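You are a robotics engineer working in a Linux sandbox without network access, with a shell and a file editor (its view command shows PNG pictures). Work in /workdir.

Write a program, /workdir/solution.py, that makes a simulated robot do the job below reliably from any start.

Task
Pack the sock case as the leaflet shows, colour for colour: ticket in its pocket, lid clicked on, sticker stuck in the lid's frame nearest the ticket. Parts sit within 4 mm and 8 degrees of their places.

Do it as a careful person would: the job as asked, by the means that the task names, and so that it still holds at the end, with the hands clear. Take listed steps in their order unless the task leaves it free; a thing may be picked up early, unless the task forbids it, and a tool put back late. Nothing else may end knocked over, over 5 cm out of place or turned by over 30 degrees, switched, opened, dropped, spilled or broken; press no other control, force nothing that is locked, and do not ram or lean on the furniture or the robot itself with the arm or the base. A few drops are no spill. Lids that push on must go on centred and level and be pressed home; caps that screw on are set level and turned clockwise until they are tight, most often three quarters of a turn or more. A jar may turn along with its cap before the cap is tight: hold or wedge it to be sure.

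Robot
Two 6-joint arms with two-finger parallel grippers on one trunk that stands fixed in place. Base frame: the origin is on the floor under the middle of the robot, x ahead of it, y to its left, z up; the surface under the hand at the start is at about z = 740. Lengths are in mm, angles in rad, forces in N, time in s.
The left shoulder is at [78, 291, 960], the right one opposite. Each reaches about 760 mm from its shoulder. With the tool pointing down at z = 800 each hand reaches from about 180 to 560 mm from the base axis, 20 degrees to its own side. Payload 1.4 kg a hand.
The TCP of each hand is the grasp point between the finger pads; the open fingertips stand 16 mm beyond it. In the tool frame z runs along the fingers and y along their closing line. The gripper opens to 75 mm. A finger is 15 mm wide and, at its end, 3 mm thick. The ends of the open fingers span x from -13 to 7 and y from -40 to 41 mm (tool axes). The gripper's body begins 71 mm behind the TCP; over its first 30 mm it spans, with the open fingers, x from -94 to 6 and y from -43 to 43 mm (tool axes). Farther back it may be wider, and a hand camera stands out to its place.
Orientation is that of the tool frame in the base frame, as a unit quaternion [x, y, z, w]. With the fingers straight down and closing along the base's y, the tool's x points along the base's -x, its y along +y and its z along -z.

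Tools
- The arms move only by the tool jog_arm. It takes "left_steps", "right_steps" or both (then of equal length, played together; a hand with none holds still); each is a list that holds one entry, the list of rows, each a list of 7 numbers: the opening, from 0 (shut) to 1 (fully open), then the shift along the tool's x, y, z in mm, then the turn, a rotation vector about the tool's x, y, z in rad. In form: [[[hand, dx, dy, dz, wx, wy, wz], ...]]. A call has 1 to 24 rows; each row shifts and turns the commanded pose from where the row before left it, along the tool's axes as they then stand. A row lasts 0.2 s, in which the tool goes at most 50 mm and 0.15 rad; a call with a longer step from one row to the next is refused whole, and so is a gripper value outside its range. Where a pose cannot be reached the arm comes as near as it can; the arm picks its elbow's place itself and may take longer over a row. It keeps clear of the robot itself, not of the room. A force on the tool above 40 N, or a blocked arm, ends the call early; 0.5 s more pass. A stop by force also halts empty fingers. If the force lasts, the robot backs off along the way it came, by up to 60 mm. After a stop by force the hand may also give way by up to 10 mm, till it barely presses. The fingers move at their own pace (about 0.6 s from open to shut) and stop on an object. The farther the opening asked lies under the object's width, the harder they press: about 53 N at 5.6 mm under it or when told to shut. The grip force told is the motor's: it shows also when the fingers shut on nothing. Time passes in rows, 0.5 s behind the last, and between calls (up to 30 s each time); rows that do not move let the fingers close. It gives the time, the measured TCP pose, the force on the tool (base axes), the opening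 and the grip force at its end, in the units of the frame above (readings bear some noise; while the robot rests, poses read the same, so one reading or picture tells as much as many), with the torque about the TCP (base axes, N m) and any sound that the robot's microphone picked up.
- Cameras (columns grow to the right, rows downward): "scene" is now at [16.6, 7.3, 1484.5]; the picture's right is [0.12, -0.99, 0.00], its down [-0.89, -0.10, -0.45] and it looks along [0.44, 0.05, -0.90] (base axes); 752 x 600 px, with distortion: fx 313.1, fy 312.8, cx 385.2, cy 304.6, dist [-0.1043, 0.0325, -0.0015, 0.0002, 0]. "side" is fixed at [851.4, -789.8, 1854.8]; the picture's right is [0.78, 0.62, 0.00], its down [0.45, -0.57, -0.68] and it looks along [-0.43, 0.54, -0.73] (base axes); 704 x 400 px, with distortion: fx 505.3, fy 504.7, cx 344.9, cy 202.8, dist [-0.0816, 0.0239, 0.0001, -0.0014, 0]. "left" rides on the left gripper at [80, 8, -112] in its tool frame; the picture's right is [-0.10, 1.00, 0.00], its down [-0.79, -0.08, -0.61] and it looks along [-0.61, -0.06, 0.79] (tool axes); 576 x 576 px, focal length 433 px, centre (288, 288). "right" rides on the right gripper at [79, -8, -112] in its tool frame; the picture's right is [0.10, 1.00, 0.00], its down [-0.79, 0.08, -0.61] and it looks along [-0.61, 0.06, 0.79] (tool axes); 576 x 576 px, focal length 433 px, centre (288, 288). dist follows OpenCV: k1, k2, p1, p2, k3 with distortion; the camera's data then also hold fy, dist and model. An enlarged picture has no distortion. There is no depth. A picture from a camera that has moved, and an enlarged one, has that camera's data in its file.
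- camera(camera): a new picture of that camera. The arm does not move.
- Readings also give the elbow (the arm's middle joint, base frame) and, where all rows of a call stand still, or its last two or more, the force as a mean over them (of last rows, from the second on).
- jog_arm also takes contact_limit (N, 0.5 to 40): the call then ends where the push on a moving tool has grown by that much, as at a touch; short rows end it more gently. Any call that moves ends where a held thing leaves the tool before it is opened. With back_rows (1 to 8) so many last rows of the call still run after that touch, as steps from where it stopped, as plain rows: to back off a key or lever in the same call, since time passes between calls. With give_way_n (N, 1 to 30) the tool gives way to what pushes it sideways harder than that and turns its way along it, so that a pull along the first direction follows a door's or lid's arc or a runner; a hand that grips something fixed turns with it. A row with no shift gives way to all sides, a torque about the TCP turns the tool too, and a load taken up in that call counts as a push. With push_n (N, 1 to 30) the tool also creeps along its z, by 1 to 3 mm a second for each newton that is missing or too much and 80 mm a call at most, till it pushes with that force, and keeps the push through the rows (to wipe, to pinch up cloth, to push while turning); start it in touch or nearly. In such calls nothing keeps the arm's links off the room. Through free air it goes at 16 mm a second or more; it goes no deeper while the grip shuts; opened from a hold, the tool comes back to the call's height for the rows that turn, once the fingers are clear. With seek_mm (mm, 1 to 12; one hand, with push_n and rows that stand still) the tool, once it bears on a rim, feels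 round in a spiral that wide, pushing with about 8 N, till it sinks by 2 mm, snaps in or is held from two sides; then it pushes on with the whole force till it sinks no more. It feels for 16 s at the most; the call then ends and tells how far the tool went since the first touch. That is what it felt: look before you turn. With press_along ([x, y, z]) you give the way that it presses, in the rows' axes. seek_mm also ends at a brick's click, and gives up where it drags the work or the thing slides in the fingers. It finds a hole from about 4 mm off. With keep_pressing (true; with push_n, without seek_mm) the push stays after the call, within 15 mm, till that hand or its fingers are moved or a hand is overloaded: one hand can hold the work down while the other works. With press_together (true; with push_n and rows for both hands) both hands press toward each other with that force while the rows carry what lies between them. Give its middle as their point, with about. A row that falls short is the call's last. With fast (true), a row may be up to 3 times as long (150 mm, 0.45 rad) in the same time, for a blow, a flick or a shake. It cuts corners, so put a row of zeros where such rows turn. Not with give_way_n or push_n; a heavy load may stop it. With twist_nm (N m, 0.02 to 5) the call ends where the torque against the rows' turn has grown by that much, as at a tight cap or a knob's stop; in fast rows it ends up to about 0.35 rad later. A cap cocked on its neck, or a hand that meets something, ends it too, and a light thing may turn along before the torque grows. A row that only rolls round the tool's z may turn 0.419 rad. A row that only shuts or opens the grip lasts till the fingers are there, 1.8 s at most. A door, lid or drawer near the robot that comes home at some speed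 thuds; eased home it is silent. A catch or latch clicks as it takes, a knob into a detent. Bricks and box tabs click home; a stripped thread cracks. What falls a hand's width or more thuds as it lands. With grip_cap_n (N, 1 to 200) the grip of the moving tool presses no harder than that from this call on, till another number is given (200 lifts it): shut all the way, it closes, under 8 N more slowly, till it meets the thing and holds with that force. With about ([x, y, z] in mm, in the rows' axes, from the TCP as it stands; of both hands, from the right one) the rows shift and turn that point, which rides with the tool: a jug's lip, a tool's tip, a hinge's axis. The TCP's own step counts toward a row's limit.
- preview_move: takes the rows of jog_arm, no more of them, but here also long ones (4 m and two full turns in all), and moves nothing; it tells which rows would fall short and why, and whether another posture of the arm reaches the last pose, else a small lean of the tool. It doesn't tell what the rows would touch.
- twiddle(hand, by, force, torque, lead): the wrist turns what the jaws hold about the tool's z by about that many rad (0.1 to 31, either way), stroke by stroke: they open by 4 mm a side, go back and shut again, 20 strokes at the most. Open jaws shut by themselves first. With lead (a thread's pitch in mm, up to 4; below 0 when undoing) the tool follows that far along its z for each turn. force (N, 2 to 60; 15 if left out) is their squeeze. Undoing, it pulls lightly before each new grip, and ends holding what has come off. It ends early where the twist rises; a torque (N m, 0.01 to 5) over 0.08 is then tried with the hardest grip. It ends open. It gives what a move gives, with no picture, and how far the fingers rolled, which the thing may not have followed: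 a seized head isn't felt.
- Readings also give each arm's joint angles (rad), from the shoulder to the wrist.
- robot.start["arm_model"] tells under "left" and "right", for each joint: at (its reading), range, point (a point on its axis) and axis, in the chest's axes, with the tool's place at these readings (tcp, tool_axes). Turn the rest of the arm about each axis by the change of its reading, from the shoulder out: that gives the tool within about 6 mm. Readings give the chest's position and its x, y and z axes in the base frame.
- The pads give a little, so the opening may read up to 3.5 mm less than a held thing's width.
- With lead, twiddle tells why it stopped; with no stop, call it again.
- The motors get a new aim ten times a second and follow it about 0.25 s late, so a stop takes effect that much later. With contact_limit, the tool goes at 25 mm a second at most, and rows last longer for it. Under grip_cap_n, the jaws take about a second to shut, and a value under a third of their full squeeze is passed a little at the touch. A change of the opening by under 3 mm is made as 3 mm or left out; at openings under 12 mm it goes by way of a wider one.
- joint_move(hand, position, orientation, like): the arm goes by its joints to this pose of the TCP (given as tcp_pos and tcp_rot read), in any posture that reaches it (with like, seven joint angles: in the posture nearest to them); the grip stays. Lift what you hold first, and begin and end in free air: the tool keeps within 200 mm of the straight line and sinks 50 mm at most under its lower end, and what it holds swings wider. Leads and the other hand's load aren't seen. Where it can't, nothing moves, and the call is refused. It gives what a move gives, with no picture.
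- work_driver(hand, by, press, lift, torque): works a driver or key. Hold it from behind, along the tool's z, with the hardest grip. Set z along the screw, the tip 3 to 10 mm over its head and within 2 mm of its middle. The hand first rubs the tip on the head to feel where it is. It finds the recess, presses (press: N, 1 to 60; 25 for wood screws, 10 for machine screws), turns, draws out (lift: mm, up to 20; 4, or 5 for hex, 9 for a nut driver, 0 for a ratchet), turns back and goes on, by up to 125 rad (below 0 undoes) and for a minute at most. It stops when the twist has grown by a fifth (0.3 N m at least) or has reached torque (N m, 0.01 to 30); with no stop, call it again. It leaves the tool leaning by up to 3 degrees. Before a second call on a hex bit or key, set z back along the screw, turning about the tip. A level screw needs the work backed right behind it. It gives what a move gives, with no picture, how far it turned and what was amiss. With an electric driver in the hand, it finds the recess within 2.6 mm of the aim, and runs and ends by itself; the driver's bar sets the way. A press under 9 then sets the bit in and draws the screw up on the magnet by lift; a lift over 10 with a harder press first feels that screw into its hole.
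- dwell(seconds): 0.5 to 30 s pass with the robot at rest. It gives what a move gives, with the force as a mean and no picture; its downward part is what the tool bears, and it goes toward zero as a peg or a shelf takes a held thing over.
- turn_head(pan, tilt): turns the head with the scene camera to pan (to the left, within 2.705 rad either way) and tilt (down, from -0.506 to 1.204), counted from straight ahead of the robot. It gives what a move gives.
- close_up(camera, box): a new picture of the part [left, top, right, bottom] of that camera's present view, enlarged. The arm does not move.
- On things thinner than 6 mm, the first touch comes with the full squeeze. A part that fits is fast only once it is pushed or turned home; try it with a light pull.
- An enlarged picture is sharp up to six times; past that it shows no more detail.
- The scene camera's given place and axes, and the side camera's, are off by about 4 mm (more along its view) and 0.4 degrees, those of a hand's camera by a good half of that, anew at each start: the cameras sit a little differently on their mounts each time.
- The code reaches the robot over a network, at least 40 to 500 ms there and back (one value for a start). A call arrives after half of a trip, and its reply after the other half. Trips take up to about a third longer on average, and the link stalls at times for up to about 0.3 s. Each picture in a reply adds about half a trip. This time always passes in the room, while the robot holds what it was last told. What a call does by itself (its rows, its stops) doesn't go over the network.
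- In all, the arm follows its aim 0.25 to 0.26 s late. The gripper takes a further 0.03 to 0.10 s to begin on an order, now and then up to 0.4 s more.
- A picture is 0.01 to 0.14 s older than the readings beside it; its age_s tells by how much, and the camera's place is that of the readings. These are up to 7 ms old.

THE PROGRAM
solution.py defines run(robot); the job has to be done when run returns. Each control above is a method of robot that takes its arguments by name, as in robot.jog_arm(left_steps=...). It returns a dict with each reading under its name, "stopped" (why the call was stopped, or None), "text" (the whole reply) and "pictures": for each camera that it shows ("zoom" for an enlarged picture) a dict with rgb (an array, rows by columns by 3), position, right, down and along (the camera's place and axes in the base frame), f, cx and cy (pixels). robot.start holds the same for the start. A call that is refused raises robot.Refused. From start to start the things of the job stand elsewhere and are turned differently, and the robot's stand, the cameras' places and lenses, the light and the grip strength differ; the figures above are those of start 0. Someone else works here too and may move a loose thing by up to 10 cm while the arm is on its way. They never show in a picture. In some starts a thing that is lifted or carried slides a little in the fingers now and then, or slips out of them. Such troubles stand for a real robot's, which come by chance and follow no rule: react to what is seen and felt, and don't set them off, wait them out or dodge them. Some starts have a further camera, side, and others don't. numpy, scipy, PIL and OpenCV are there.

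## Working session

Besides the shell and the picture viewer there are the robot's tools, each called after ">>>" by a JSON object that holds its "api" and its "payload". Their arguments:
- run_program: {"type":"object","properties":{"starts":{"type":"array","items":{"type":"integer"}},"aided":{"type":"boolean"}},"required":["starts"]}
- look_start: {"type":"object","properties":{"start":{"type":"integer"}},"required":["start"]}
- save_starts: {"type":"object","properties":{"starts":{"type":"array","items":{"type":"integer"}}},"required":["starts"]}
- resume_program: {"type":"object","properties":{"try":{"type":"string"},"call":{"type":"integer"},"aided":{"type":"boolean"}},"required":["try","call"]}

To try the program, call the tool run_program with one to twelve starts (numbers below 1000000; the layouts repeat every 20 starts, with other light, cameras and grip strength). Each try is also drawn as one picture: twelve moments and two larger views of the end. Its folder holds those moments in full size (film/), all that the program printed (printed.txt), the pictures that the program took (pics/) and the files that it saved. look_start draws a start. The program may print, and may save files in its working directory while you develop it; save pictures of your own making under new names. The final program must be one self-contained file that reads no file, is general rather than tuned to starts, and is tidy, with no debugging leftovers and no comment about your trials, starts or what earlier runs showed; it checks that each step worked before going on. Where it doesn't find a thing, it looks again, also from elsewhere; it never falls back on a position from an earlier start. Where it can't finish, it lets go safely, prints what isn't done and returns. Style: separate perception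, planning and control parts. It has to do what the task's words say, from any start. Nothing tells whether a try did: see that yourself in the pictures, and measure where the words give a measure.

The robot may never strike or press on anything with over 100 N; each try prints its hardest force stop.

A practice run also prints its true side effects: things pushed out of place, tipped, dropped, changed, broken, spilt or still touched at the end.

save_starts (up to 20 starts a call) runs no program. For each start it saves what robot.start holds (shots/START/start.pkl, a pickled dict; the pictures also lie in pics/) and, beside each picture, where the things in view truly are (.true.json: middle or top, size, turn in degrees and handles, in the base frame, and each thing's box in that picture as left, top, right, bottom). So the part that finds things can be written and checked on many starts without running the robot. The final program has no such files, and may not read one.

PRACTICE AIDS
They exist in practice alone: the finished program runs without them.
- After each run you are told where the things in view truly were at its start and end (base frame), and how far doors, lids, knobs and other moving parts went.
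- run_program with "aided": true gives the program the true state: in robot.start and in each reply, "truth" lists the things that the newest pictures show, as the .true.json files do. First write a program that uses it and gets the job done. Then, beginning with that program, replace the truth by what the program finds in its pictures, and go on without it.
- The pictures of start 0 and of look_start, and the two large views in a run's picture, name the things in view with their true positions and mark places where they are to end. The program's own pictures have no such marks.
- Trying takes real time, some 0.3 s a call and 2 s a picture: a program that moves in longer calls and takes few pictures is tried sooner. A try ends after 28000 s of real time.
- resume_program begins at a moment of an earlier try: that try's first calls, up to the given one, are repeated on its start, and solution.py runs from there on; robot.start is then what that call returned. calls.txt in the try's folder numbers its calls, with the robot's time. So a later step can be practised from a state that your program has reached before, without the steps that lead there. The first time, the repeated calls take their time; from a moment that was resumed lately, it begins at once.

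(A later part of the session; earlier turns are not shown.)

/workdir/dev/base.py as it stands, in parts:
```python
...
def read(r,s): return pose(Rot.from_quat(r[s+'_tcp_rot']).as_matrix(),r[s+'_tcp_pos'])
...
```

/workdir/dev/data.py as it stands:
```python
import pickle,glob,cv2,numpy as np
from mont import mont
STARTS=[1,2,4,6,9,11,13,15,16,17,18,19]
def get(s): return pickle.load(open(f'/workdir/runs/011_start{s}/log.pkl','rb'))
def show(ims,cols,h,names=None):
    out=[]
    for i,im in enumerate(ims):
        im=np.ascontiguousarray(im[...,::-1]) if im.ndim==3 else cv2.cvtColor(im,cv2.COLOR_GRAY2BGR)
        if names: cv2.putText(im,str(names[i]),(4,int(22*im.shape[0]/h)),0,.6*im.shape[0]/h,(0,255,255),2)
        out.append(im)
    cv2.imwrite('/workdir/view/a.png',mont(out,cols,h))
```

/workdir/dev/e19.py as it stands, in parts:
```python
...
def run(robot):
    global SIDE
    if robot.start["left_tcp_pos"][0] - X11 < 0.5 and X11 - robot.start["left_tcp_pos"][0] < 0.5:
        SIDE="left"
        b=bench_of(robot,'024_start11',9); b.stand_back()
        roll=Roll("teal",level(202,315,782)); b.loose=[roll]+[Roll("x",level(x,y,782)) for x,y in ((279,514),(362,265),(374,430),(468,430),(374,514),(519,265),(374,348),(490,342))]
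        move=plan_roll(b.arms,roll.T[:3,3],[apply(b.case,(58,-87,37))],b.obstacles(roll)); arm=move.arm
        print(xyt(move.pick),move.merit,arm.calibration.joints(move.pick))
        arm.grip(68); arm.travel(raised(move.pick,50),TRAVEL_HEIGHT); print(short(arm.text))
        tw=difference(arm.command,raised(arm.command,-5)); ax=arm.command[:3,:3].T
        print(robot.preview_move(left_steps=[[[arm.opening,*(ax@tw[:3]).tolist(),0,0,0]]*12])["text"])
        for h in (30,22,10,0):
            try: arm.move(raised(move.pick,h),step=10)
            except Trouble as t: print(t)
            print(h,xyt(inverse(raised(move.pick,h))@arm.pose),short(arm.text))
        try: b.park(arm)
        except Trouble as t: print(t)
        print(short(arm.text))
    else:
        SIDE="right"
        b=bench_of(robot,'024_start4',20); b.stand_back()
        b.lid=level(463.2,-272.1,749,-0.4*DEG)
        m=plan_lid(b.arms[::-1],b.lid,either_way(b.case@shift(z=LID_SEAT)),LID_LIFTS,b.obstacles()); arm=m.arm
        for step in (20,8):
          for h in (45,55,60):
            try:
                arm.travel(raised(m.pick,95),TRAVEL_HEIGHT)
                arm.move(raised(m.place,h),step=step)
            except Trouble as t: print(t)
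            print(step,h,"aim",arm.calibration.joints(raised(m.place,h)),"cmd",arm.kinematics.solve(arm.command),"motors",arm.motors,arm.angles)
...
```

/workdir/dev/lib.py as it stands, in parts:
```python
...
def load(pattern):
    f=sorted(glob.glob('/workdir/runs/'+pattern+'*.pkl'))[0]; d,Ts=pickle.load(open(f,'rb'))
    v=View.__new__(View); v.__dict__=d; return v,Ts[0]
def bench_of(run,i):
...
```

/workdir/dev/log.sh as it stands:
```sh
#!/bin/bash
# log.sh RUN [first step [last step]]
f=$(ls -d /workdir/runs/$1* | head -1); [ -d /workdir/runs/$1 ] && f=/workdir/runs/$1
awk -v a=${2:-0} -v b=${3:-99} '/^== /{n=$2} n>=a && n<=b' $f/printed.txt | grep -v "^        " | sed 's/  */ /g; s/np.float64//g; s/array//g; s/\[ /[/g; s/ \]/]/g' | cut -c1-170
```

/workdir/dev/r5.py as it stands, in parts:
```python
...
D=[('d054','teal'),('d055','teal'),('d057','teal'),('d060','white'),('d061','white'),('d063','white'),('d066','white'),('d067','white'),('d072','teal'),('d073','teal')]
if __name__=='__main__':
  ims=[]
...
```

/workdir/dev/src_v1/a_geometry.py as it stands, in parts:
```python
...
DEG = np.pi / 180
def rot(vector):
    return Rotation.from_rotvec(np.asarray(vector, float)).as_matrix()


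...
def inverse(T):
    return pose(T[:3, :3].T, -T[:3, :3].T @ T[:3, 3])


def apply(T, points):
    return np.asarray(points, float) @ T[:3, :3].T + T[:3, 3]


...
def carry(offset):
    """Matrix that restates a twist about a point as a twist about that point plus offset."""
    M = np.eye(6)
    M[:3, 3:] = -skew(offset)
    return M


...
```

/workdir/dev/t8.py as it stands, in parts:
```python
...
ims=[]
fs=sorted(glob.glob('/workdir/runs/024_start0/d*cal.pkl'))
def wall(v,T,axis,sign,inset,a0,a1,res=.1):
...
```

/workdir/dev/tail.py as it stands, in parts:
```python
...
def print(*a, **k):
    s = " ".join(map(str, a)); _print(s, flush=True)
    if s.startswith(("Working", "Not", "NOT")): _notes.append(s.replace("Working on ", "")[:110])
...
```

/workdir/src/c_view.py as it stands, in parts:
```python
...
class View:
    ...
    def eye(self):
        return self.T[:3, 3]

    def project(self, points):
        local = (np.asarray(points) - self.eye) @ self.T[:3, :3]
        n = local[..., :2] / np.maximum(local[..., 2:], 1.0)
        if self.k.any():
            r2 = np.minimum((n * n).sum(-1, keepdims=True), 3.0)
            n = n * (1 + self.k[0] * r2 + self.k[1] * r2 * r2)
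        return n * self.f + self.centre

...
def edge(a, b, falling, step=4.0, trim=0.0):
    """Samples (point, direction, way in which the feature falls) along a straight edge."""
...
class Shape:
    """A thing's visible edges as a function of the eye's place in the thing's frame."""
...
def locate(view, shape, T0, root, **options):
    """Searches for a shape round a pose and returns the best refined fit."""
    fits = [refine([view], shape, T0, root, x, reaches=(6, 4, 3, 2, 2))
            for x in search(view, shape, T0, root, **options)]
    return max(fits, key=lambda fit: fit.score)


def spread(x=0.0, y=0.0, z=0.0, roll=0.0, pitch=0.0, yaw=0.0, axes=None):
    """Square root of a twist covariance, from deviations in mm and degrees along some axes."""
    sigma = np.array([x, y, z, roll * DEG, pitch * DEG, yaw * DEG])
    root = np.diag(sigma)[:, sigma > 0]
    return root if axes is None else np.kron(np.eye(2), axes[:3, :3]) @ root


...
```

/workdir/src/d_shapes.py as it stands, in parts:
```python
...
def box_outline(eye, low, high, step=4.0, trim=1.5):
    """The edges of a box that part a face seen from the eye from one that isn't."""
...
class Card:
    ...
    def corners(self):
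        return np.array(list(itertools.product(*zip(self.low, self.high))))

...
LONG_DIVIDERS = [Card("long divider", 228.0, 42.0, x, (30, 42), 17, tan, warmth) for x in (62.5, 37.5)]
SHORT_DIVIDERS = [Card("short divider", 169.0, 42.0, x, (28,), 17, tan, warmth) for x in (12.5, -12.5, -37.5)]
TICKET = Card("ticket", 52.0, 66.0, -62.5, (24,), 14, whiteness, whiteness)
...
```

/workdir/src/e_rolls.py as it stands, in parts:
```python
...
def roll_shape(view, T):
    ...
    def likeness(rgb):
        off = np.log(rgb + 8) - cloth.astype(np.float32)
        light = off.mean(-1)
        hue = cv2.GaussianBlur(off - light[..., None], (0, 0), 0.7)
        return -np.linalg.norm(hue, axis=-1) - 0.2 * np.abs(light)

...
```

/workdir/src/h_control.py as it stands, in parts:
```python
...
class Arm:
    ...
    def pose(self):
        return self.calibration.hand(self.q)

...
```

```bash
cd /workdir/dev; cat > t9.py <<'E'
from lib import *
import re
def helds(run):
    L=open('/workdir/runs/%s/printed.txt'%run).read().split('\n'); fs=sorted(glob.glob('/workdir/runs/%s/d*_held.pkl'%run)); step=0; k=0; first=True
    for l in L:
        if l.startswith('== '): step=int(l.split()[1])
        if 'plan ' in l: first=True
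        if l.startswith('   held'):
            n=[float(x) for x in re.findall(r'-?\d+\.?\d*',l)]
            d=n[9:15] if n[8]>1.15*n[1]+3 else n[2:8]
            v,T=load(fs[k].split('runs/')[1][:-4]); k+=1
            yield step,first,fs[k-1][-13:-9],v,T@inverse(pose(rot(np.array(d[3:])*DEG),d[:3])); first=False
if __name__=='__main__':
  for run in ('024_start0','024_start1','024_start2','024_start4','024_start11','024_start15'):
    b=bench_of(run,1)
    for step,first,name,v,P in helds(run):
        if not first or not(step<6 or step==19): continue
        card=([None]+LONG_DIVIDERS+SHORT_DIVIDERS)[step] if step<6 else TICKET
        arm=min(b.arms,key=lambda a:abs((inverse(v.T@inverse(a.mount))@P)[1,3]))
        hand=v.T@inverse(arm.mount)
        def edges(eye):
            o=box_outline(eye,card.low,card.high,2.0); o=o[(np.abs(o[:,3])<0.5)]
            ends=[edge((-0.3,y,card.height),(0.3,y,card.height),Y*y/abs(y),0.06) for y in (card.low[1],card.high[1]) if (eye[1]-y)*y<0]
            return np.vstack([o]+ends)
        sh=Shape(edges,card.held.feature,0.04)
        root=carry(P[:3,3]-hand[:3,3])@spread(1.3,0.5,1.3,0.5,0.7,0.12,axes=hand)
        f=[locate(v,sh,P,s*root,draws=2500,first=10) for s in (1,3)]
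        end=np.sign(apply(inverse(P),hand[:3,3])[1]); c=np.array([0,end*card.length/2,0])
        def rep(F):
            D=inverse(P)@F.T; return "%.2f %d %.0f near %s far %s"%(F.share,F.count,F.score,np.round((apply(D,c)-c)*(1,end,1),1),np.round((apply(D,-c)+c)*(1,end,1),1))
        print(run[9:],step,name,arm.side[0],rep(f[0]),'|',rep(f[1]))
E
python3 t9.py | sed 's/  */ /g; s/\[ /[/g'
```

```text
0 1 d017 r 1.00 42 42 near [0.1 -0.2 -0.2] far [0.2 -0.2 0.3] | 1.00 42 42 near [0.1 -0.7 -1.4] far [0.6 -0.7 2.7]
0 2 d025 r 0.98 43 38 near [0.2 2.6 -0.7] far [0.1 2.6 -1.3] | 1.00 45 43 near [0.2 2.8 -2.7] far [0.4 2.9 2. ]
0 3 d033 r 0.39 15 2 near [-0.5 -0.9 0.1] far [-0.4 -0.9 0.5] | 0.42 15 4 near [-0.2 -3.4 0.9] far [-0.2 -3.4 2.5]
0 4 d041 r 0.50 19 9 near [-0.4 -0.9 0.1] far [-0.4 -0.9 0.5] | 0.50 19 9 near [-0.3 -2.1 0.5] far [-0.5 -2.1 1.2]
0 5 d049 r 0.53 21 11 near [-0.2 0.1 -0. ] far [-0.3 0.1 -0.1] | 0.60 24 15 near [-0.2 -0.4 -0.1] far [-0.6 -0.4 1.3]
1 1 d019 l 0.62 30 17 near [-0. -0.8 0.4] far [-1.7 -0.8 0.7] | 1.00 40 38 near [0. -4.6 3.1] far [-1.2 -4.6 5.1]
2 1 d017 r 0.42 18 5 near [0.3 -0. 0. ] far [0.4 -0. 0.1] | 1.00 34 30 near [0.1 -7.4 1.7] far [0.8 -7.4 6.5]
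4 1 d017 r 1.00 42 41 near [-0. -0.8 0. ] far [-0.2 -0.8 0.8] | 1.00 41 41 near [-0.1 -1.8 -1. ] far [-0.3 -1.8 3. ]
4 2 d025 r 1.00 41 40 near [0. -0.9 0. ] far [-0.2 -0.9 0.6] | 1.00 41 41 near [-0. -1.3 -0.5] far [-0.6 -1.3 2.1]
4 3 d033 r 0.64 27 19 near [-0.2 0.4 0. ] far [-0. 0.4 -0.2] | 0.60 25 16 near [-0.2 0.8 -0. ] far [0.4 0.8 -0.8]
4 4 d041 r 0.53 21 11 near [0.2 -0.5 0. ] far [0.2 -0.5 0.3] | 0.62 24 16 near [0.2 -0.9 0.5] far [0.2 -0.9 -0.4]
4 5 d049 r 0.67 26 19 near [0.2 -0.4 -0.2] far [0.1 -0.4 0.1] | 0.67 26 19 near [0.1 -1. -0.8] far [0. -1. 0.9]
4 19 d136 r 0.66 37 15 near [2.6 -0.1 -0.2] far [2.6 -0.1 -0.3] | 0.83 50 42 near [2.7 3.6 -0.3] far [2.8 3.6 -1.6]
11 1 d021 r 0.93 37 35 near [0.1 -0.5 0.1] far [-0. -0.5 0.2] | 1.00 42 42 near [0.1 0.3 -1.1] far [-0.5 0.3 0.4]
11 2 d041 r 0.78 31 25 near [0.1 -0.9 0.1] far [-0.1 -0.9 0.4] | 1.00 38 37 near [-0.1 -3.3 -0.1] far [-1.2 -3.2 3.2]
11 3 d049 l 0.72 31 24 near [-0.2 -0.4 -0. ] far [-0.4 -0.4 0.2] | 0.68 28 21 near [-0.2 -2. 0.4] far [-0.8 -2. 1.4]
11 4 d057 r 0.44 18 5 near [-0.7 0.3 -0. ] far [-0.8 0.3 -0. ] | 0.41 18 -0 near [2.7 -0. -0.4] far [2. -0. -0.4]
11 5 d071 r 0.47 19 8 near [-0.5 0. 0.2] far [-0.5 0. 0.2] | 0.53 20 11 near [-0.5 -0.9 0.6] far [-0.4 -0.9 0.8]
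15 1 d026 r 0.79 33 27 near [0.4 -1.1 0.4] far [0.6 -1.1 0.6] | 1.00 40 39 near [0.4 -3.8 -0.2] far [0.6 -3.8 4.1]
```

```bash
cd /workdir/dev; cat > t10.py <<'E'
from t9 import *
ims=[]
for run,st in (('024_start2',1),('024_start1',1),('024_start0',2),('024_start0',3),('024_start4',19)):
    for step,first,name,v,P in helds(run):
        if first and step==st:
            card=([None]+LONG_DIVIDERS+SHORT_DIVIDERS)[step] if step<6 else TICKET
            im=cv2.resize(v.rgb,None,fx=2,fy=2,interpolation=cv2.INTER_CUBIC)
            C=card.corners()
            for i,j in itertools.combinations(range(8),2):
                if (np.abs(C[i]-C[j])>0).sum()==1:
                    pts=apply(P,np.linspace(C[i],C[j],12 if abs(C[i]-C[j])[1]==0 else 60)); 
                    for u in v.project(pts)*2:
                        if abs(u).max()<3000: cv2.circle(im,(int(u[0]),int(u[1])),1,(0,255,0),-1)
            u=int(v.project(apply(P,(0,0,card.height)) if step==19 else (v.T@inverse(bench_of(run,1).right.mount))[:3,3])[0]*2)
            ims.append(im[250:,u-140:u+140])
cv2.imwrite('/workdir/view/a.png',np.hstack(ims)[...,::-1])
E
python3 t10.py
```

```text
(no output)
```

View /workdir/view/a.png

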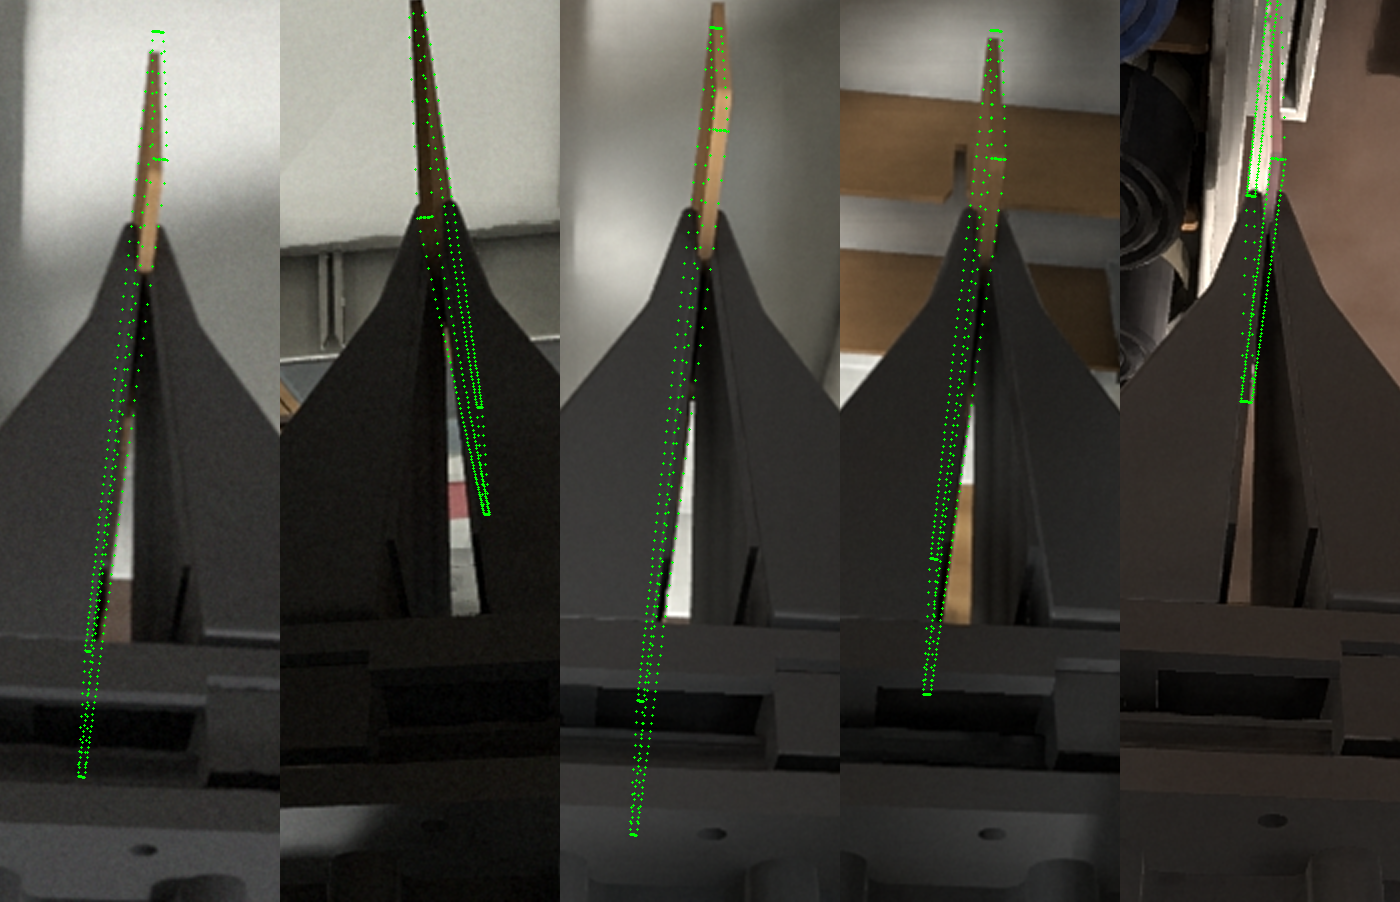

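```bash
cd /workdir; for s in 0 11; do dev/log.sh 024_start$s 1 5 | grep -E "^==|height|held|Work|seated|find case" | cut -c1-120; done
```

```text
== 1 the long divider in its place 96.1
 find case [455.1 -5.7 749. 0. 0. 0.3] 0.94
 held 1.0 44 [0. 0.1 -0.5 0.1 -0. 0.] | 45 [0.4 -0.5 -0.3 -0.8 -0.1 0.2]
 height [-0.2 0.6 1.6 -0.3 -0.1 -0.1] [0.4 1.8 5.6]
 find case [455. -5.8 749. 0. 0. 0.2] 0.94
 seated 0.77 [0.5 -0.3 -0.2 0.1 -0. 0.1] 0.7
== 2 the long divider in its place 170.5
 find case [454.9 -5.8 749. 0. 0. 0.2] 0.92
 held 1.0 48 [0.1 4. -2.1 0.8 -0. -0.] | 48 [0.3 3.6 -0.8 -0.6 -0. 0.1]
 height [-1. -1.2 1.4 -0.3 0.2 -0.2] [0.7 2.5 6.1]
 find case [454.9 -5.8 749. 0. 0. 0.2] 0.98
 seated 0.79 [0.5 0.2 0. -0. -0. -0.] 0.6
== 3 the short divider in its place 250.1
 find case [454.9 -5.8 749. 0. 0. 0.2] 0.98
 held 0.28 11 [-0.1 -1.6 0.8 -0.5 0. 0.] | 21 [-0.2 -2.2 0.3 -1. 0.1 0.1]
 height [2.6 0.9 2.5 -0.3 -0.6 0.] [0.8 -0.2 2.4]
 find case [454.7 -5.7 749. 0. 0. 0.3] 0.98
 seated 0.87 [2.4 -0.1 2.4 0. -0. -0.] 2.5
== 4 the short divider in its place 326.1
 find case [454.8 -5.7 749. 0. 0. 0.3] 0.98
 held 0.53 21 [-0.1 -1.6 0.5 -0.5 0. 0.] | 22 [-0.3 -1.8 -0. -0.5 0.1 0.]
 height [0.3 1.5 2. -0.2 0.2 0.1] [0.3 0.2 5.2]
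 find case [454.8 -5.8 749. 0. 0. 0.3] 0.99
 seated 0.5 [1.6 0. -0.4 0. -0. -0.5] 2.3
== 5 the short divider in its place 391.7
 find case [454.8 -5.8 749. 0. 0. 0.3] 0.99
 held 0.55 23 [-0.1 0.6 -1. 0.2 0. 0.] | 24 [-0.3 0.4 -1.4 0.1 0.1 0.]
 height [0.3 2. 1.7 0. -0. 0.1] [1.9 1.7 7.2]
 find case [454.8 -5.8 749. 0. 0. 0.3] 0.99
 seated 0.79 [0.8 0.1 -1.8 0. 0. -0.2] 1.8
== 1 the long divider in its place 155.7
 find case [414.8 92.7 749. 0. 0. 0.] 0.96
 held 0.83 34 [0.1 1.3 0.6 0.4 -0. 0.] | 43 [-0.2 -1.2 -4.1 -0.9 0.2 0.2]
 height [1.9 -1.9 41.4 0.3 -1.8 0.1] [-1.4 0.9 28.2]
 height [3.6 0.3 41.3 1. -1.8 -0.] [-4. -0.5 26.7]
 height [4.6 2.3 41.2 1.5 -1.9 -0.5] [-5.9 -1.9 27.]
Working on the long divider in its place: the long divider doesn't go down
 find case [422.3 89.9 749. 0. 0. -1.9] 0.94
 held 1.0 47 [-0.1 -1.8 -1.7 -0.7 0.1 0.] | 47 [-0.3 -1.6 -3.1 -1.1 0.3 0.1]
 height [2.5 -1.5 9. 0.8 -0.1 -0.4] [-1.4 -1.2 5.6]
 height [3.6 0.8 9.4 0.5 -0.9 -0.] [0.8 0. 5.8]
 height [1. -0.4 5.5 0.1 0.1 -0.2] [1.1 -2.1 4.8]
Working on the long divider in its place: the long divider doesn't go down
 find case [430.1 92.3 749. 0. 0. -4.6] 0.97
 held 0.98 43 [0. 2.6 2.1 0.9 -0. 0.] | 44 [-0.2 3.2 2.8 2. 0.1 0.1]
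 height [-1.1 -1.7 7.5 -0. -0.1 0.2] [-5.2 -3.4 2.7]
 height [-1.2 -0.6 6.8 0.1 0.1 0.1] [0.3 -0.6 3.8]
 height [-0.2 -0.7 6.1 0.2 0.2 0.1] [0.4 -1.4 4.4]
Working on the long divider in its place: the long divider doesn't go down
 find case [432.4 92.1 749. 0. 0. -4.5] 0.97
 held 0.98 43 [-0. 0.2 0.2 0.2 -0. 0.] | 44 [-0.2 0.9 1.6 1.6 0. 0.1]
 height [-1.2 0.3 4.5 0.6 0.7 -0.1] [0.5 0.4 5.8]
 height [0.1 0.1 4.6 0.6 0. 0.1] [0.3 0.7 4.7]
 height [0.2 0.2 4.6 0.7 -0.4 0.1] [-2.9 -3. 3.7]
Working on the long divider in its place: the long divider doesn't go down
 find case [434.7 92.2 749. 0. 0. -4.9] 0.97
 held 0.95 42 [-0. 0. 0.4 0.2 -0. -0.] | 43 [0.1 0.3 2.5 1.6 -0.1 -0.1]
 height [-1.3 -1.1 4.3 0.5 1. -0.1] [-2.7 -2.5 5.3]
 height [-0.6 -0.2 4.1 0.3 0.4 0.1] [0.5 -0.8 6.2]
 find case [436.1 92.2 749. 0. 0. -5.] 0.96
 seated 0.82 [0.4 -0.1 2. 0.2 0. 0.1] 2.3
== 2 the long divider in its place 541.5
 find case [436.1 92.2 749. 0. 0. -5.] 0.95
 held 0.71 30 [0.1 1.6 0.7 0.4 -0. 0.] | 33 [-0.3 5.7 2.6 0.7 0.2 0.1]
 height [-0.9 0.3 4.1 0.5 0.2 0.2] [-1.6 -1.8 3.1]
 height [-0. 0.3 4.2 0. 0.1 -0.1] [1.2 -1.8 5.4]
 find case [437.1 90.7 749. 0. 0. -4.9] 1.0
 seated 0.83 [0.6 -0.3 1.3 0.4 -0. 0.] 2.0
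== 3 the short divider in its place 617.7
 find case [437.1 90.7 749. 0. 0. -4.9] 1.0
 held 0.43 20 [-0. 1.2 -0.9 0.4 0. -0.] | 32 [-0.3 0.9 -1.2 0. 0.1 -0.2]
 height [-0.4 3.9 0.6 0.7 0. -0.3] [0.5 0.9 9.6]
 find case [437.2 90.7 749. 0. 0. -4.9] 1.0
 seated 0.88 [1.3 -0.1 2.7 0.7 -0. 0.1] 3.8
== 4 the short divider in its place 690.9
 find case [437.2 90.7 749. 0. 0. -4.9] 1.0
 held 0.23 9 [-0. 1.7 1.4 0.6 0. -0.] | 19 [-0.5 1.1 2.4 0.3 0.1 -0.1]
 height [-3.6 -0.9 5.2 0.4 0.4 0.5] [2.2 1.1 6.1]
 height [-1.7 0.2 5.1 0.4 0.4 0.2] [1.5 3.8 6.4]
 height [-2.2 -0.5 4.8 0.2 0.6 0.3] [0.6 1.7 6.2]
Working on the short divider in its place: the short divider doesn't go down
 find case [437.2 90.7 749. 0. 0. -4.9] 1.0
 held 0.59 24 [-0. -1.9 -1.1 -0.5 -0. -0.] | 25 [0. -2.2 -1. -0.7 -0.1 -0.1]
 height [-0.4 -5.1 12.9 -0.1 -0.1 0.4] [-1.2 2.9 16.6]
 height [2.2 1. 15.7 0.6 -0.1 -0.1] [0.7 0.1 9.7]
 height [0.1 -1.3 5.2 -0.2 0.6 -0.3] [-1.4 -0.7 8.]
Working on the short divider in its place: the short divider doesn't go down
 find case [439.3 88. 749. 0. 0. -4.9] 1.0
 held 0.37 14 [-0. 2.1 1.7 0.7 0. -0.] | 21 [0.6 4.2 2.4 1.9 -0.2 0.1]
 height [-1.4 -0.6 5.5 0.2 0.2 -0.1] [3.9 3.4 8.6]
 height [-2.4 -0.4 4.8 -0.1 0.4 0.5] [2.1 1. 6.5]
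 find case [439.4 88. 749. 0. 0. -4.9] 1.0
 seated 0.85 [1.3 -0.4 5.9 0.1 -0. 0.1] 6.0
== 5 the short divider in its place 913.6
 find case [439.4 88. 749. 0. 0. -4.9] 1.0
 held 0.35 14 [0.1 2.5 1.6 0.9 -0. 0.] | 23 [-0.4 1.9 4.3 1.9 -0. -0.1]
 height [-0.7 -0.3 8.4 0.2 0. 0.] [-1.6 1.5 6.1]
 height [-1.9 -0.5 7.7 0.4 0. 0.1] [0. -0.1 6.4]
 height [-2.5 -0.1 6.2 0.3 0.2 0.1] [-0.5 0.6 5.2]
Working on the short divider in its place: the short divider doesn't go down
 find case [439.7 88. 749. 0. 0. -4.8] 1.0
 held 0.46 18 [0. 0.4 0.4 0.2 -0. -0.] | 21 [0.1 5.8 3.7 2.6 -0.1 0.1]
 height [-0.8 0.2 6.3 0.4 -0.1 -0.4] [0.7 0.7 7.]
 height [-2.3 0.3 6.2 0.4 0.3 0.1] [2.1 3.7 7.7]
 height [-3.2 0.3 6.4 0.5 0.8 0.1] [1.9 3.3 6.9]
Working on the short divider in its place: the short divider doesn't go down
 find case [440. 88.2 749. 0. 0. -4.7] 1.0
 held 0.31 12 [0.1 0.2 -0. -0. -0. 0.] | 28 [0.7 1.2 -0.1 1.5 -0.3 0.1]
 height [-1.4 1.2 5.7 0.8 0.4 -0.1] [-0.8 -0.3 7.]
 height [-1.6 -1. 5.5 0.2 0.5 -0.] [-3.5 -1.5 6.1]
 height [0.8 -2. 5.2 0. -0.2 0.] [-3.1 -1.3 5.5]
Working on the short divider in its place: the short divider doesn't go down
 find case [440. 88.2 749. 0. 0. -4.7] 1.0
 held 0.64 25 [0. 0.6 0.4 0.3 -0. 0.] | 28 [0.1 1. 1.8 2. -0.1 -0.]
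 height [-2.3 0.2 4.8 0.6 0.3 -0.1] [1.8 0.6 7.3]
 height [-1.5 0.7 4.5 0.5 0.4 -0.1] [0.5 -1.6 6.9]
 height [-2.1 0.2 4.5 0.4 0.6 0.1] [3.3 2.5 8.4]
Working on the short divider in its place: the short divider doesn't go down
 find case [440.1 88.2 749. 0. 0. -4.7] 1.0
 held 0.63 24 [0. 0.3 0.2 0.2 -0. 0.] | 23 [0.1 0.6 1. 1.2 -0.1 0.]
 height [0.2 -2.2 4.2 0.1 -0.2 -0.] [-3.5 -4.8 5.8]
 find case [440. 88.2 749. 0. 0. -4.7] 1.0
 seated 0.76 [-0.1 0.1 -1.5 0.4 0. -0.3] 2.1
```

```bash
cd /workdir; dev/log.sh 024_start1 0 1 | head -60 | cut -c1-250; ls runs/024_start1/film; cat dev/mont.py
```

```text
== 0 the things found and within reach 0.0
 find case [562.8 88.8 737.7 -0.2 0.1 -0.1] 0.95
 find rack [381.8 -211.9 749. 0. 0. -0.1] 0.85
 find lid [561.9 -222.6 749. 0. 0. -0.1] 1.0
 find sticker's block [378.8 57.9 749. 0. 0. 0.1] 0.86
 rolls [('teal', 401, 332), ('teal', 371, 423), ('black', 610, 262), ('blue', 489, 259), ('red', 340, 311), ('red', 493, 517), ('black', 397, 234), ('yellow', 504, 366), 
 cal [445.8 125.7 934.8] 0.84 182 [7.7 -7.2 7.2 -0.7 -2.5 -1.3]
 cal [471.7 79.9 896.5] 0.83 166 [-0.9 -2.2 -1.6 -0.4 0.1 0.]
 cal [547. 214.6 882.5] 0.81 160 [3.5 4. 0.9 -0. -0.7 -0.]
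 cal [475.3 113. 896.5] 0.85 176 [-0. -0.3 0.5 0.1 -0. 0.2]
 fingers [-0.1 -0. 0.5] 0.93
 offsets [0.22 0.03 0.5 2.53 -0.49 -1.08]
 cal [440.5 9.1 912.2] 0.83 180 [-0.2 5.4 5.4 2.5 0.7 -0.7]
 cal [413.4 96.6 893.9] 0.81 165 [-3.6 1.1 2.2 0.3 0. -0.1]
 cal [513.8 -30.6 882.4] 0.76 164 [3.8 -0.3 -1.6 0.3 -0.1 -0.1]
 cal [470.6 32.7 880.] 0.85 182 [-0.3 0.5 0. 0.2 0.2 0.]
 fingers [1.2 -4.3 -0.8] 0.96
 offsets [0.35 -0.15 0.29 0.64 1.42 -1.14]
 plan case left 1.0 pitch 10
 sight case 1.0 81 [-2. -0.3 -0.8 0.3 0.1 0.1]
 settle 3 [-1.9 0.3 -0.8 -0.1 0.1 0.2]
 settle 0 [1.3 1.2 1.3 -0. -0.1 0.1]
 gap 2.5 [1.2 -1.3 1.8 -0.1 0.2 0.1]
 settle 3 [-1. 0.3 -0. -1.2 0.4 -1.1]
 find case [530. 56.6 749. 0. 0. 2.] 0.94
== 1 the long divider in its place 139.5
 find case [530.1 56.6 749. 0. 0. 2.] 0.94
 find rack [381.8 -211.9 749. 0. 0. -0.1] 0.86
 plan long divider left 1.0 pitch 30
 sight rack 0.48 206 [0.3 -3.5 3.4 -0.5 0.1 -0.]
 racked 0.72 75 [-0.1 0.1 -0. 0. -0. -0.1]
 settle 0 [-0.9 1.6 0.1 0.1 -0.1 -0.3]
 settle 1 [0.7 0.5 0.3 -0. -0.2 -0.3]
 gap 1.1 [-0.2 -0.3 0.8 0.2 -0.4 -0.5]
 held 0.64 29 [-0.2 -2.1 3.5 -0.5 0.1 -0.] | 37 [-0.2 -6.5 7.2 -1.6 0.1 -0.1]
 sight case 0.75 124 [0.2 0.1 -1.2 0.1 -0.3 0.]
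 settle 10 [-0. -1.7 -1.2 -0.1 0.3 -0.]
 settle 3 [0.1 -0.8 -4.8 -0.1 0.3 -0.3]
 settle 6 [-2.3 1.6 -7.8 0.4 0. 0.1]
 height [5.2 -7.9 42. -2.8 -1.9 -0.3] [-9.5 1.7 23.]
 settle 6 [-3.9 8. -2.5 3. 1.4 0.5]
 height [4.9 -7.7 41. -2.5 -1.7 -0.1] [-0.2 0.4 23.3]
 settle 6 [-3.2 6.2 -2.2 2.4 1.5 0.3]
 height [6.2 -6.3 42.1 -2.7 -1.4 0.4] [-2.5 0.6 22.9]
Working on the long divider in its place: the long divider doesn't go down
 find case [530.8 57.8 749. 0. 0. 1.7] 0.95
 held 0.79 33 [-0. 1.9 -2.2 0.6 0. 0.] | 39 [0.1 3.9 -6.9 2.8 0.1 0.1]
 sight case 0.76 130 [-0.3 -0.7 -1.3 0.1 -0.1 -0.1]
 settle 10 [4. -0.5 -1. -0.3 -0.6 -0.1]
 settle 3 [-0.6 0.2 -0.8 0.1 0.2 0.2]
 settle 6 [-1.3 1.5 -3.6 0.3 0.3 0.1]
 height [3.2 -1.1 40. -1.3 -1.2 0.1] [-0.7 -0.1 21.7]
 settle 6 [-2.2 3.4 -1.2 1.4 0.6 0.1]
 height [3.8 -2.2 39.1 -1. -1.2 0.3] [-5.9 1.3 19.7]
 settle 6 [-0.7 2.2 -0.7 0.7 0.2 0.2]
 height [4.3 -1.3 37.8 -0.7 -1.4 0.4] [0.1 0.4 23.7]
Working on the long divider in its place: the long divider doesn't go down
 find case [531.5 58.2 749. 0. 0. 1.6] 0.95
 held 0.8 35 [-0. 1.1 -1.4 0.4 0. 0.] | 39 [0.1 2. -5. 2.5 0.1 0.1]
 sight case 0.76 126 [0.5 -1. -0.8 -0. -0.3 -0.]
00_0s.png
01_29s.png
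02_75s.png
03_106s.png
04_138s.png
05_201s.png
06_254s.png
07_361s.png
08_450s.png
09_557s.png
10_768s.png
11_828s.png
import sys,cv2,numpy as np,glob
def mont(ims,cols,h=None):
    h=h or ims[0].shape[0]
    ims=[cv2.resize(i,(int(i.shape[1]*h/i.shape[0]),h),interpolation=cv2.INTER_AREA if h<i.shape[0] else cv2.INTER_CUBIC) for i in ims]
    R=[np.hstack(ims[i:i+cols]) for i in range(0,len(ims),cols)]; w=max(r.shape[1] for r in R)
    return np.vstack([np.pad(r,((0,0),(0,w-r.shape[1]),(0,0))) for r in R])
if __name__=='__main__':
    d,cols,h=sys.argv[1],int(sys.argv[2]),int(sys.argv[3]); ims=[]
    d=glob.glob(f'/workdir/runs/{d}*')[0]
    for n in sys.argv[4:]:
        f=(glob.glob(f'{d}/pics/{int(n):03d}_*.png') if n.isdigit() else glob.glob(f'{d}/{n}'))[0]; im=cv2.imread(f); cv2.putText(im,n,(4,18),0,.6,(0,255,255),2); ims.append(im)
    cv2.imwrite('/workdir/view/a.png',mont(ims,cols,h))
```

View /workdir/runs/024_start1/film.png

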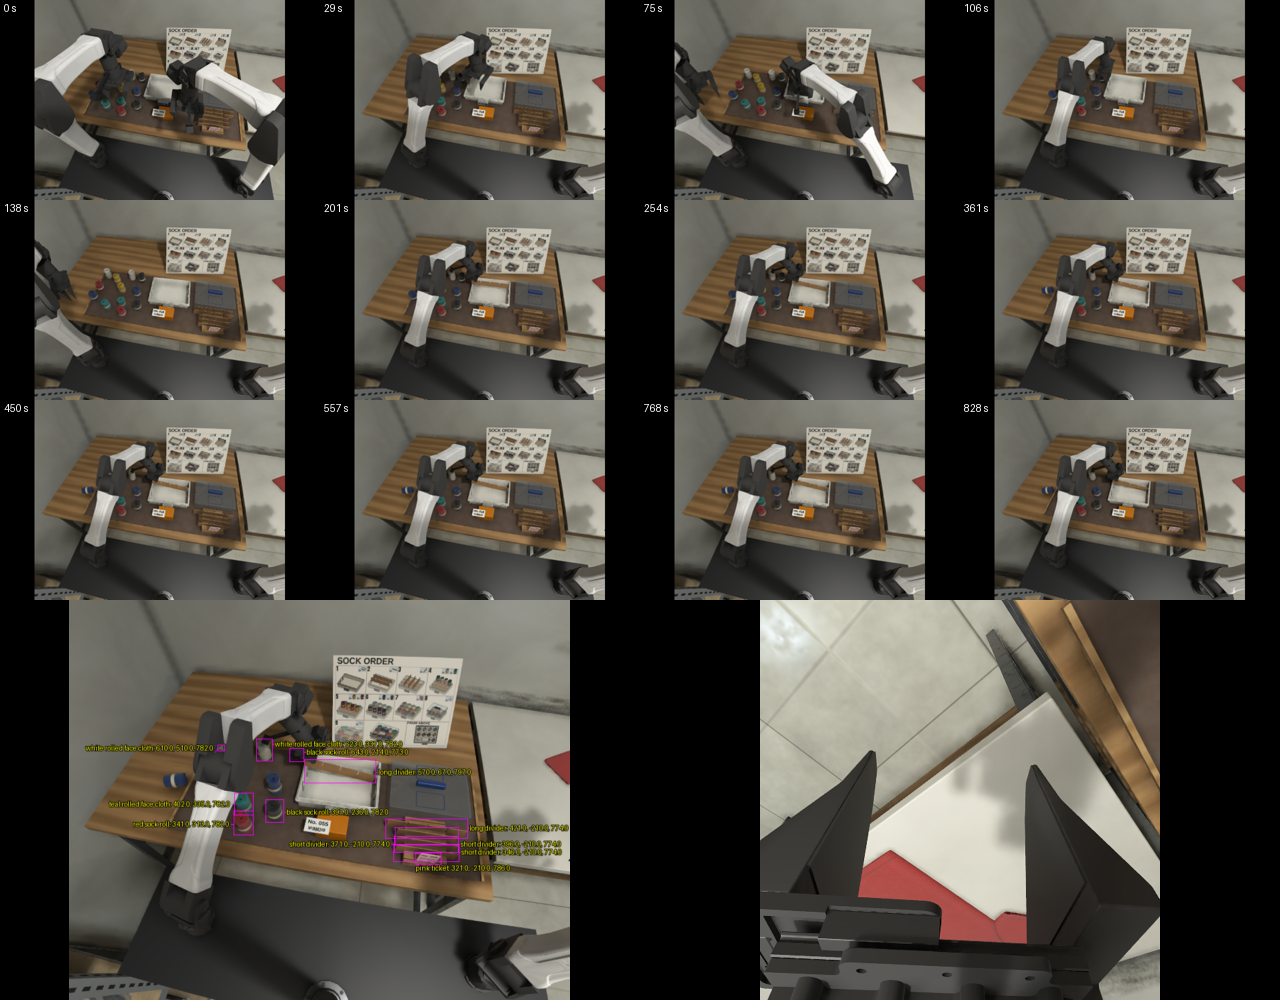

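```bash
cd /workdir; python3 - <<'E'
import cv2,numpy as np
a=[cv2.imread('runs/024_start1/film/'+n)[90:270,110:440] for n in ('04_138s.png','05_201s.png','08_450s.png','11_828s.png')]
a=[cv2.resize(i,None,fx=2,fy=2,interpolation=cv2.INTER_CUBIC) for i in a]
cv2.imwrite('view/a.png',np.vstack([np.hstack(a[:2]),np.hstack(a[2:])]))
E
awk '$2>138 && $2<205' runs/024_start1/calls.txt | awk '{printf "%s:%s:%s ",$1,$2,substr($4,1,3)}'; grep rolls runs/024_start1/printed.txt | head -1
```

```text
55:139.5:jog 56:140.0:clo 57:141.0:clo 58:141.9:clo 59:144.0:jog 60:149.7:jog 61:152.7:jog 62:153.1:cam 63:156.1:jog 64:158.3:jog 65:159.8:jog 66:161.4:jog 67:164.0:jog 68:169.9:jog 69:171.0:jog 70:171.4:cam 71:174.6:jog 72:176.2:jog 73:177.7:jog 74:179.3:jog 75:180.8:jog 76:182.3:jog 77:183.8:jog 78:185.4:jog 79:187.0:jog 80:188.5:jog 81:190.1:jog 82:192.3:jog 83:193.9:jog 84:195.5:jog 85:197.1:jog 86:200.6:jog 87:202.8:jog 88:204.4:jog   rolls [('teal', 401, 332), ('teal', 371, 423), ('black', 610, 262), ('blue', 489, 259), ('red', 340, 311), ('red', 493, 517), ('black', 397, 234), ('yellow', 504, 366), ('yellow', 574, 427), ('blue', 417, 526), ('white', 622, 334), ('white', 609, 507)]
```

View /workdir/view/a.png

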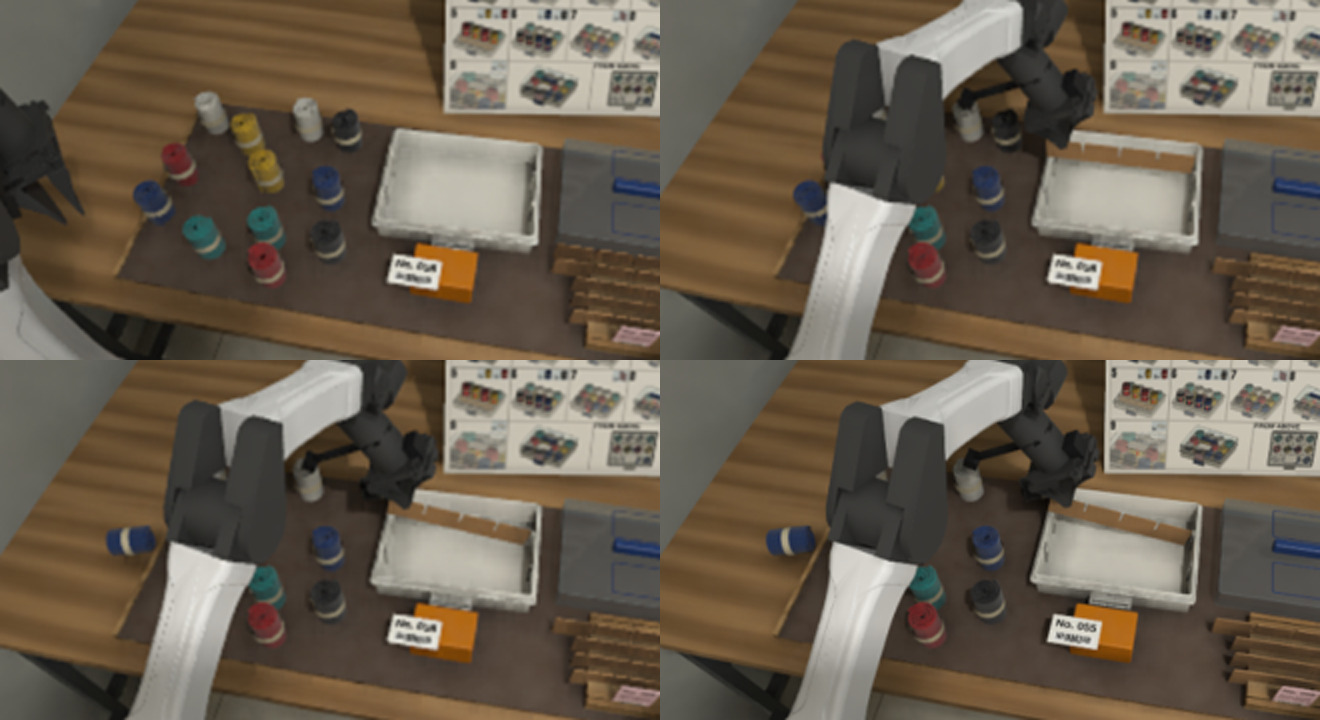

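```bash
cd /workdir; dev/log.sh 024_start0 16 17 | head -70 | cut -c1-140; for s in 0 4; do dev/log.sh 024_start$s 6 18 | grep -E "^ cell" | sed 's/np.float32//g; s/cell //; s/[()]//g' | cut -c1-32 | tr '\n' ' '; echo; done
```

```text
== 16 a blue roll in its cell 1169.8
 find case [454.9 -5.9 749. 0. 0. 0.2] 0.86
 rolls [('blue', 542, 165), ('blue', 239, 407)]
 plan blue roll left 0.79 pitch 15
 sight blue roll 0.75 80 [-0.9 -2.3 -1.5 -0.2 0.4 -0.]
 settle 3 [0.4 -1. -2.9 -0.1 0.1 0.6]
 settle 1 [0.4 -0.1 0.6 0.3 0.1 0.1]
 gap 46.4 [0.9 0.5 1.5 -0.3 0.2 -0.1]
 held 0.83 83 [0.3 -0. 3.3 -0.9 0.3 1.7] | 86 [0.3 -0.2 3.4 -1.8 -0. 3.7]
 sight case 0.9 46 [-0.8 -0. -0.5 0.1 0.2 0.1]
 yaw 135
 TR hover [-2.8 0.3 76.7] [-0.4 1.4 1.2] truth-belief (([2.37, 58.11, -76.73]), 0)
 settle 2 [0.6 -0.7 0.4 -0.1 -0.1 0.]
 TR down [0.6 -0.8 11.5] [-0.1 -0.2 -0.1] truth-belief (([29.04, 29.17, -23.52]), 0)
 settle 6 [-1.8 2.3 -2. -0.1 0.1 0.3]
 TR settled [1.8 -2.3 5.5] [0.1 -0.1 -0.3] truth-belief (([27.8 , 30.71, -17.53]), 0)
 TR open [1.9 -2.4 6.1] [0. -0.2 -0.3] truth-belief (([27.71, 30.8 , -18.06]), 0)
 find case [454.9 -5.9 749. 0. 0. 0.2] 0.85
 cell [((0.76), ([3.2, -1.3]), 'blue')]
 settle 0 [1.3 -0.4 1.5 -0.1 0.2 -0.2]
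 settle 10 [0.2 0.3 3.1 -0. -0.4 -0.1]
 gap 46.4 [0.6 0.1 11.2 -0.5 0.4 -0.]
 settle 6 [-1.6 1.3 3.2 0.6 1.1 -0.7]
 TR settled [1.6 -1.3 0.3] [-0.6 -1.1 0.7] truth-belief (([27.98, 30.09, -12.27]), 0)
 TR open [2.3 0.8 0.9] [-0.1 -1.4 1.2] truth-belief (([26.92, 28.83, -12.88]), 2)
 find case [450.6 -3.1 749. 0. 0. -1.9] 0.86
 cell [((0.77), ([2.9, -2.4]), 'blue')]
 settle 0 [-0.2 -0.1 0.3 -0. 0. 0.3]
 settle 10 [4.3 -0. 3.9 -0.6 0.9 0.3]
Working on a blue roll in its cell: the fingers don't get round the blue roll
 find case [450.8 -3. 749. 0. 0. -1.8] 0.86
 rolls [('blue', 396, -31), ('blue', 239, 407)]
 plan blue roll left 0.5 pitch 5
 sight blue roll 0.79 84 [3.6 -4.3 -2.1 -0.9 -0.8 -0.1]
 settle 0 [1.4 -0.6 1.3 0.1 -0.2 -0.1]
 settle 0 [-0.7 -0.3 -0.7 0.1 -0.1 0.2]
 gap 46.4 [0.7 -0.8 1.2 0.1 0.1 -0.]
 held 0.71 67 [-0. -1.2 2.1 -0.7 -0.4 0.5] | 63 [-0.3 -0.9 1.5 -2.9 0.6 -3.3]
 sight case 0.81 47 [1.2 -1. 0.8 -0.1 0. -0.1]
 yaw 136
 TR hover [-2.5 2.6 85.] [-0.5 1. 0.9] truth-belief (([4.25, 57.97, -85.04]), 0)
 settle 10 [-2.7 2.4 -13.8 0.9 1.4 0.5]
 TR down [18.8 -18.6 56.4] [-5.5 -5.2 0.2] truth-belief (([39.57, 20.39, -56.36]), 0)
Working on a blue roll in its cell: the blue roll doesn't go into its cell
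 find case [450.9 -3.2 749. 0. 0. -1.8] 0.86
 held 0.2 19 [0.2 0.3 3.2 -0.1 -0.2 0.] | 31 [9.5 -14. -12.6 1.7 3.5 -1.7]
 sight case 0.81 51 [0.7 -1.2 0.7 -0.1 -0. -0.1]
 yaw 134
 TR hover [-12.1 13.4 63.] [-1.1 -3.7 -1.8] truth-belief (([13.14, 45.98, -63.]), 0)
Working on a blue roll in its cell: the left arm can't reach there
 find case [450.9 -3.2 749. 0. 0. -1.8] 0.85
Working on a blue roll in its cell: the left arm can't reach there
Not done: a blue roll in its cell; a blue roll in its cell; all rolls in the middle of their cells; the ticket in its place; the lid clicked
a blue roll in its cell: the blue roll doesn't go into its cell
a blue roll in its cell: the left arm can't reach there
a blue roll in its cell: the left arm can't reach there
Not done: a blue roll in its cell; a blue roll in its cell; all rolls in the middle of their cells; the ticket
 [0.73, [-0.1, -0.1], 'teal']  [0.77, [1.9, -0.8], 'white']  [0.74, [3.2, -0.6], 'white']  [0.74, [0.1, 1.1], 'white']  [0.78, [-0.1, 3.2], 'teal']  [0.79, [0.6, 0.9], 'teal']  [0.76, [1.6, -0.5], 'red']  [0.74, [-0.1, 1.9], 'yellow']  [0.72, [1.3, 0.2], 'red']  [0.76, [1.9, 2.2], 'yellow']  [0.74, [1. , -0.4], 'yellow']  [0.68, [3.1, 1.1], 'black']  [0.69, [1.1, -0.9], 'black']  [0.7, [1.2, -1.3], 'black']  [0.76, [3.2, -1.3], 'blue']  [0.77, [2.9, -2.4], 'blue'] 
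 [0.64, [1.9, -1.8], 'teal']  [0.66, [1.4, 1.6], 'teal']  [0.74, [3.1, -1.5], 'white']  [0.74, [-0.4, -0.9], 'white']  [0.72, [3., 0.], 'white']  [0.71, [0.8, -0.5], 'white']  [0.69, [0. , 3.3], 'teal']  [0.66, [-1. , 0.4], 'teal']  [0.7, [1.7, -0.], 'red']  [0.67, [1. , -0.1], 'yellow']  [0.73, [3. , -0.3], 'red']  [0.73, [-3.9, 2.4], 'red']  [0.74, [-1.2, 0.4], 'red']  [0.74, [1.2, -1.4], 'yellow']  [0.67, [1.3, 0.8], 'black']  [0.67, [2.7, -1.9], 'black']  [0.67, [0.2, -0.6], 'black']  [0.72, [0.4, -1.1], 'blue']  [0.71, [1.6, -1.1], 'blue']  [0.66, [1.2, 1.6], 'teal']  [0.74, [-0.4, -0.9], 'white']  [0.71, [0.8, -0.5], 'white']  [0.66, [-1. , 0.4], 'teal']  [0.72, [1.6, -0.], 'red']  [0.68, [1. , -0.1], 'yellow']  [0.74, [-1.2, 0.5], 'red']  [0.74, [1.2, -1.4], 'yellow']  [0.67, [1.3, 0.8], 'black']  [0.67, [0.2, -0.6], 'black']  [0.73, [0.4, -1.1], 'blue']  [0.7, [1.6, -1.1], 'blue'] 
```

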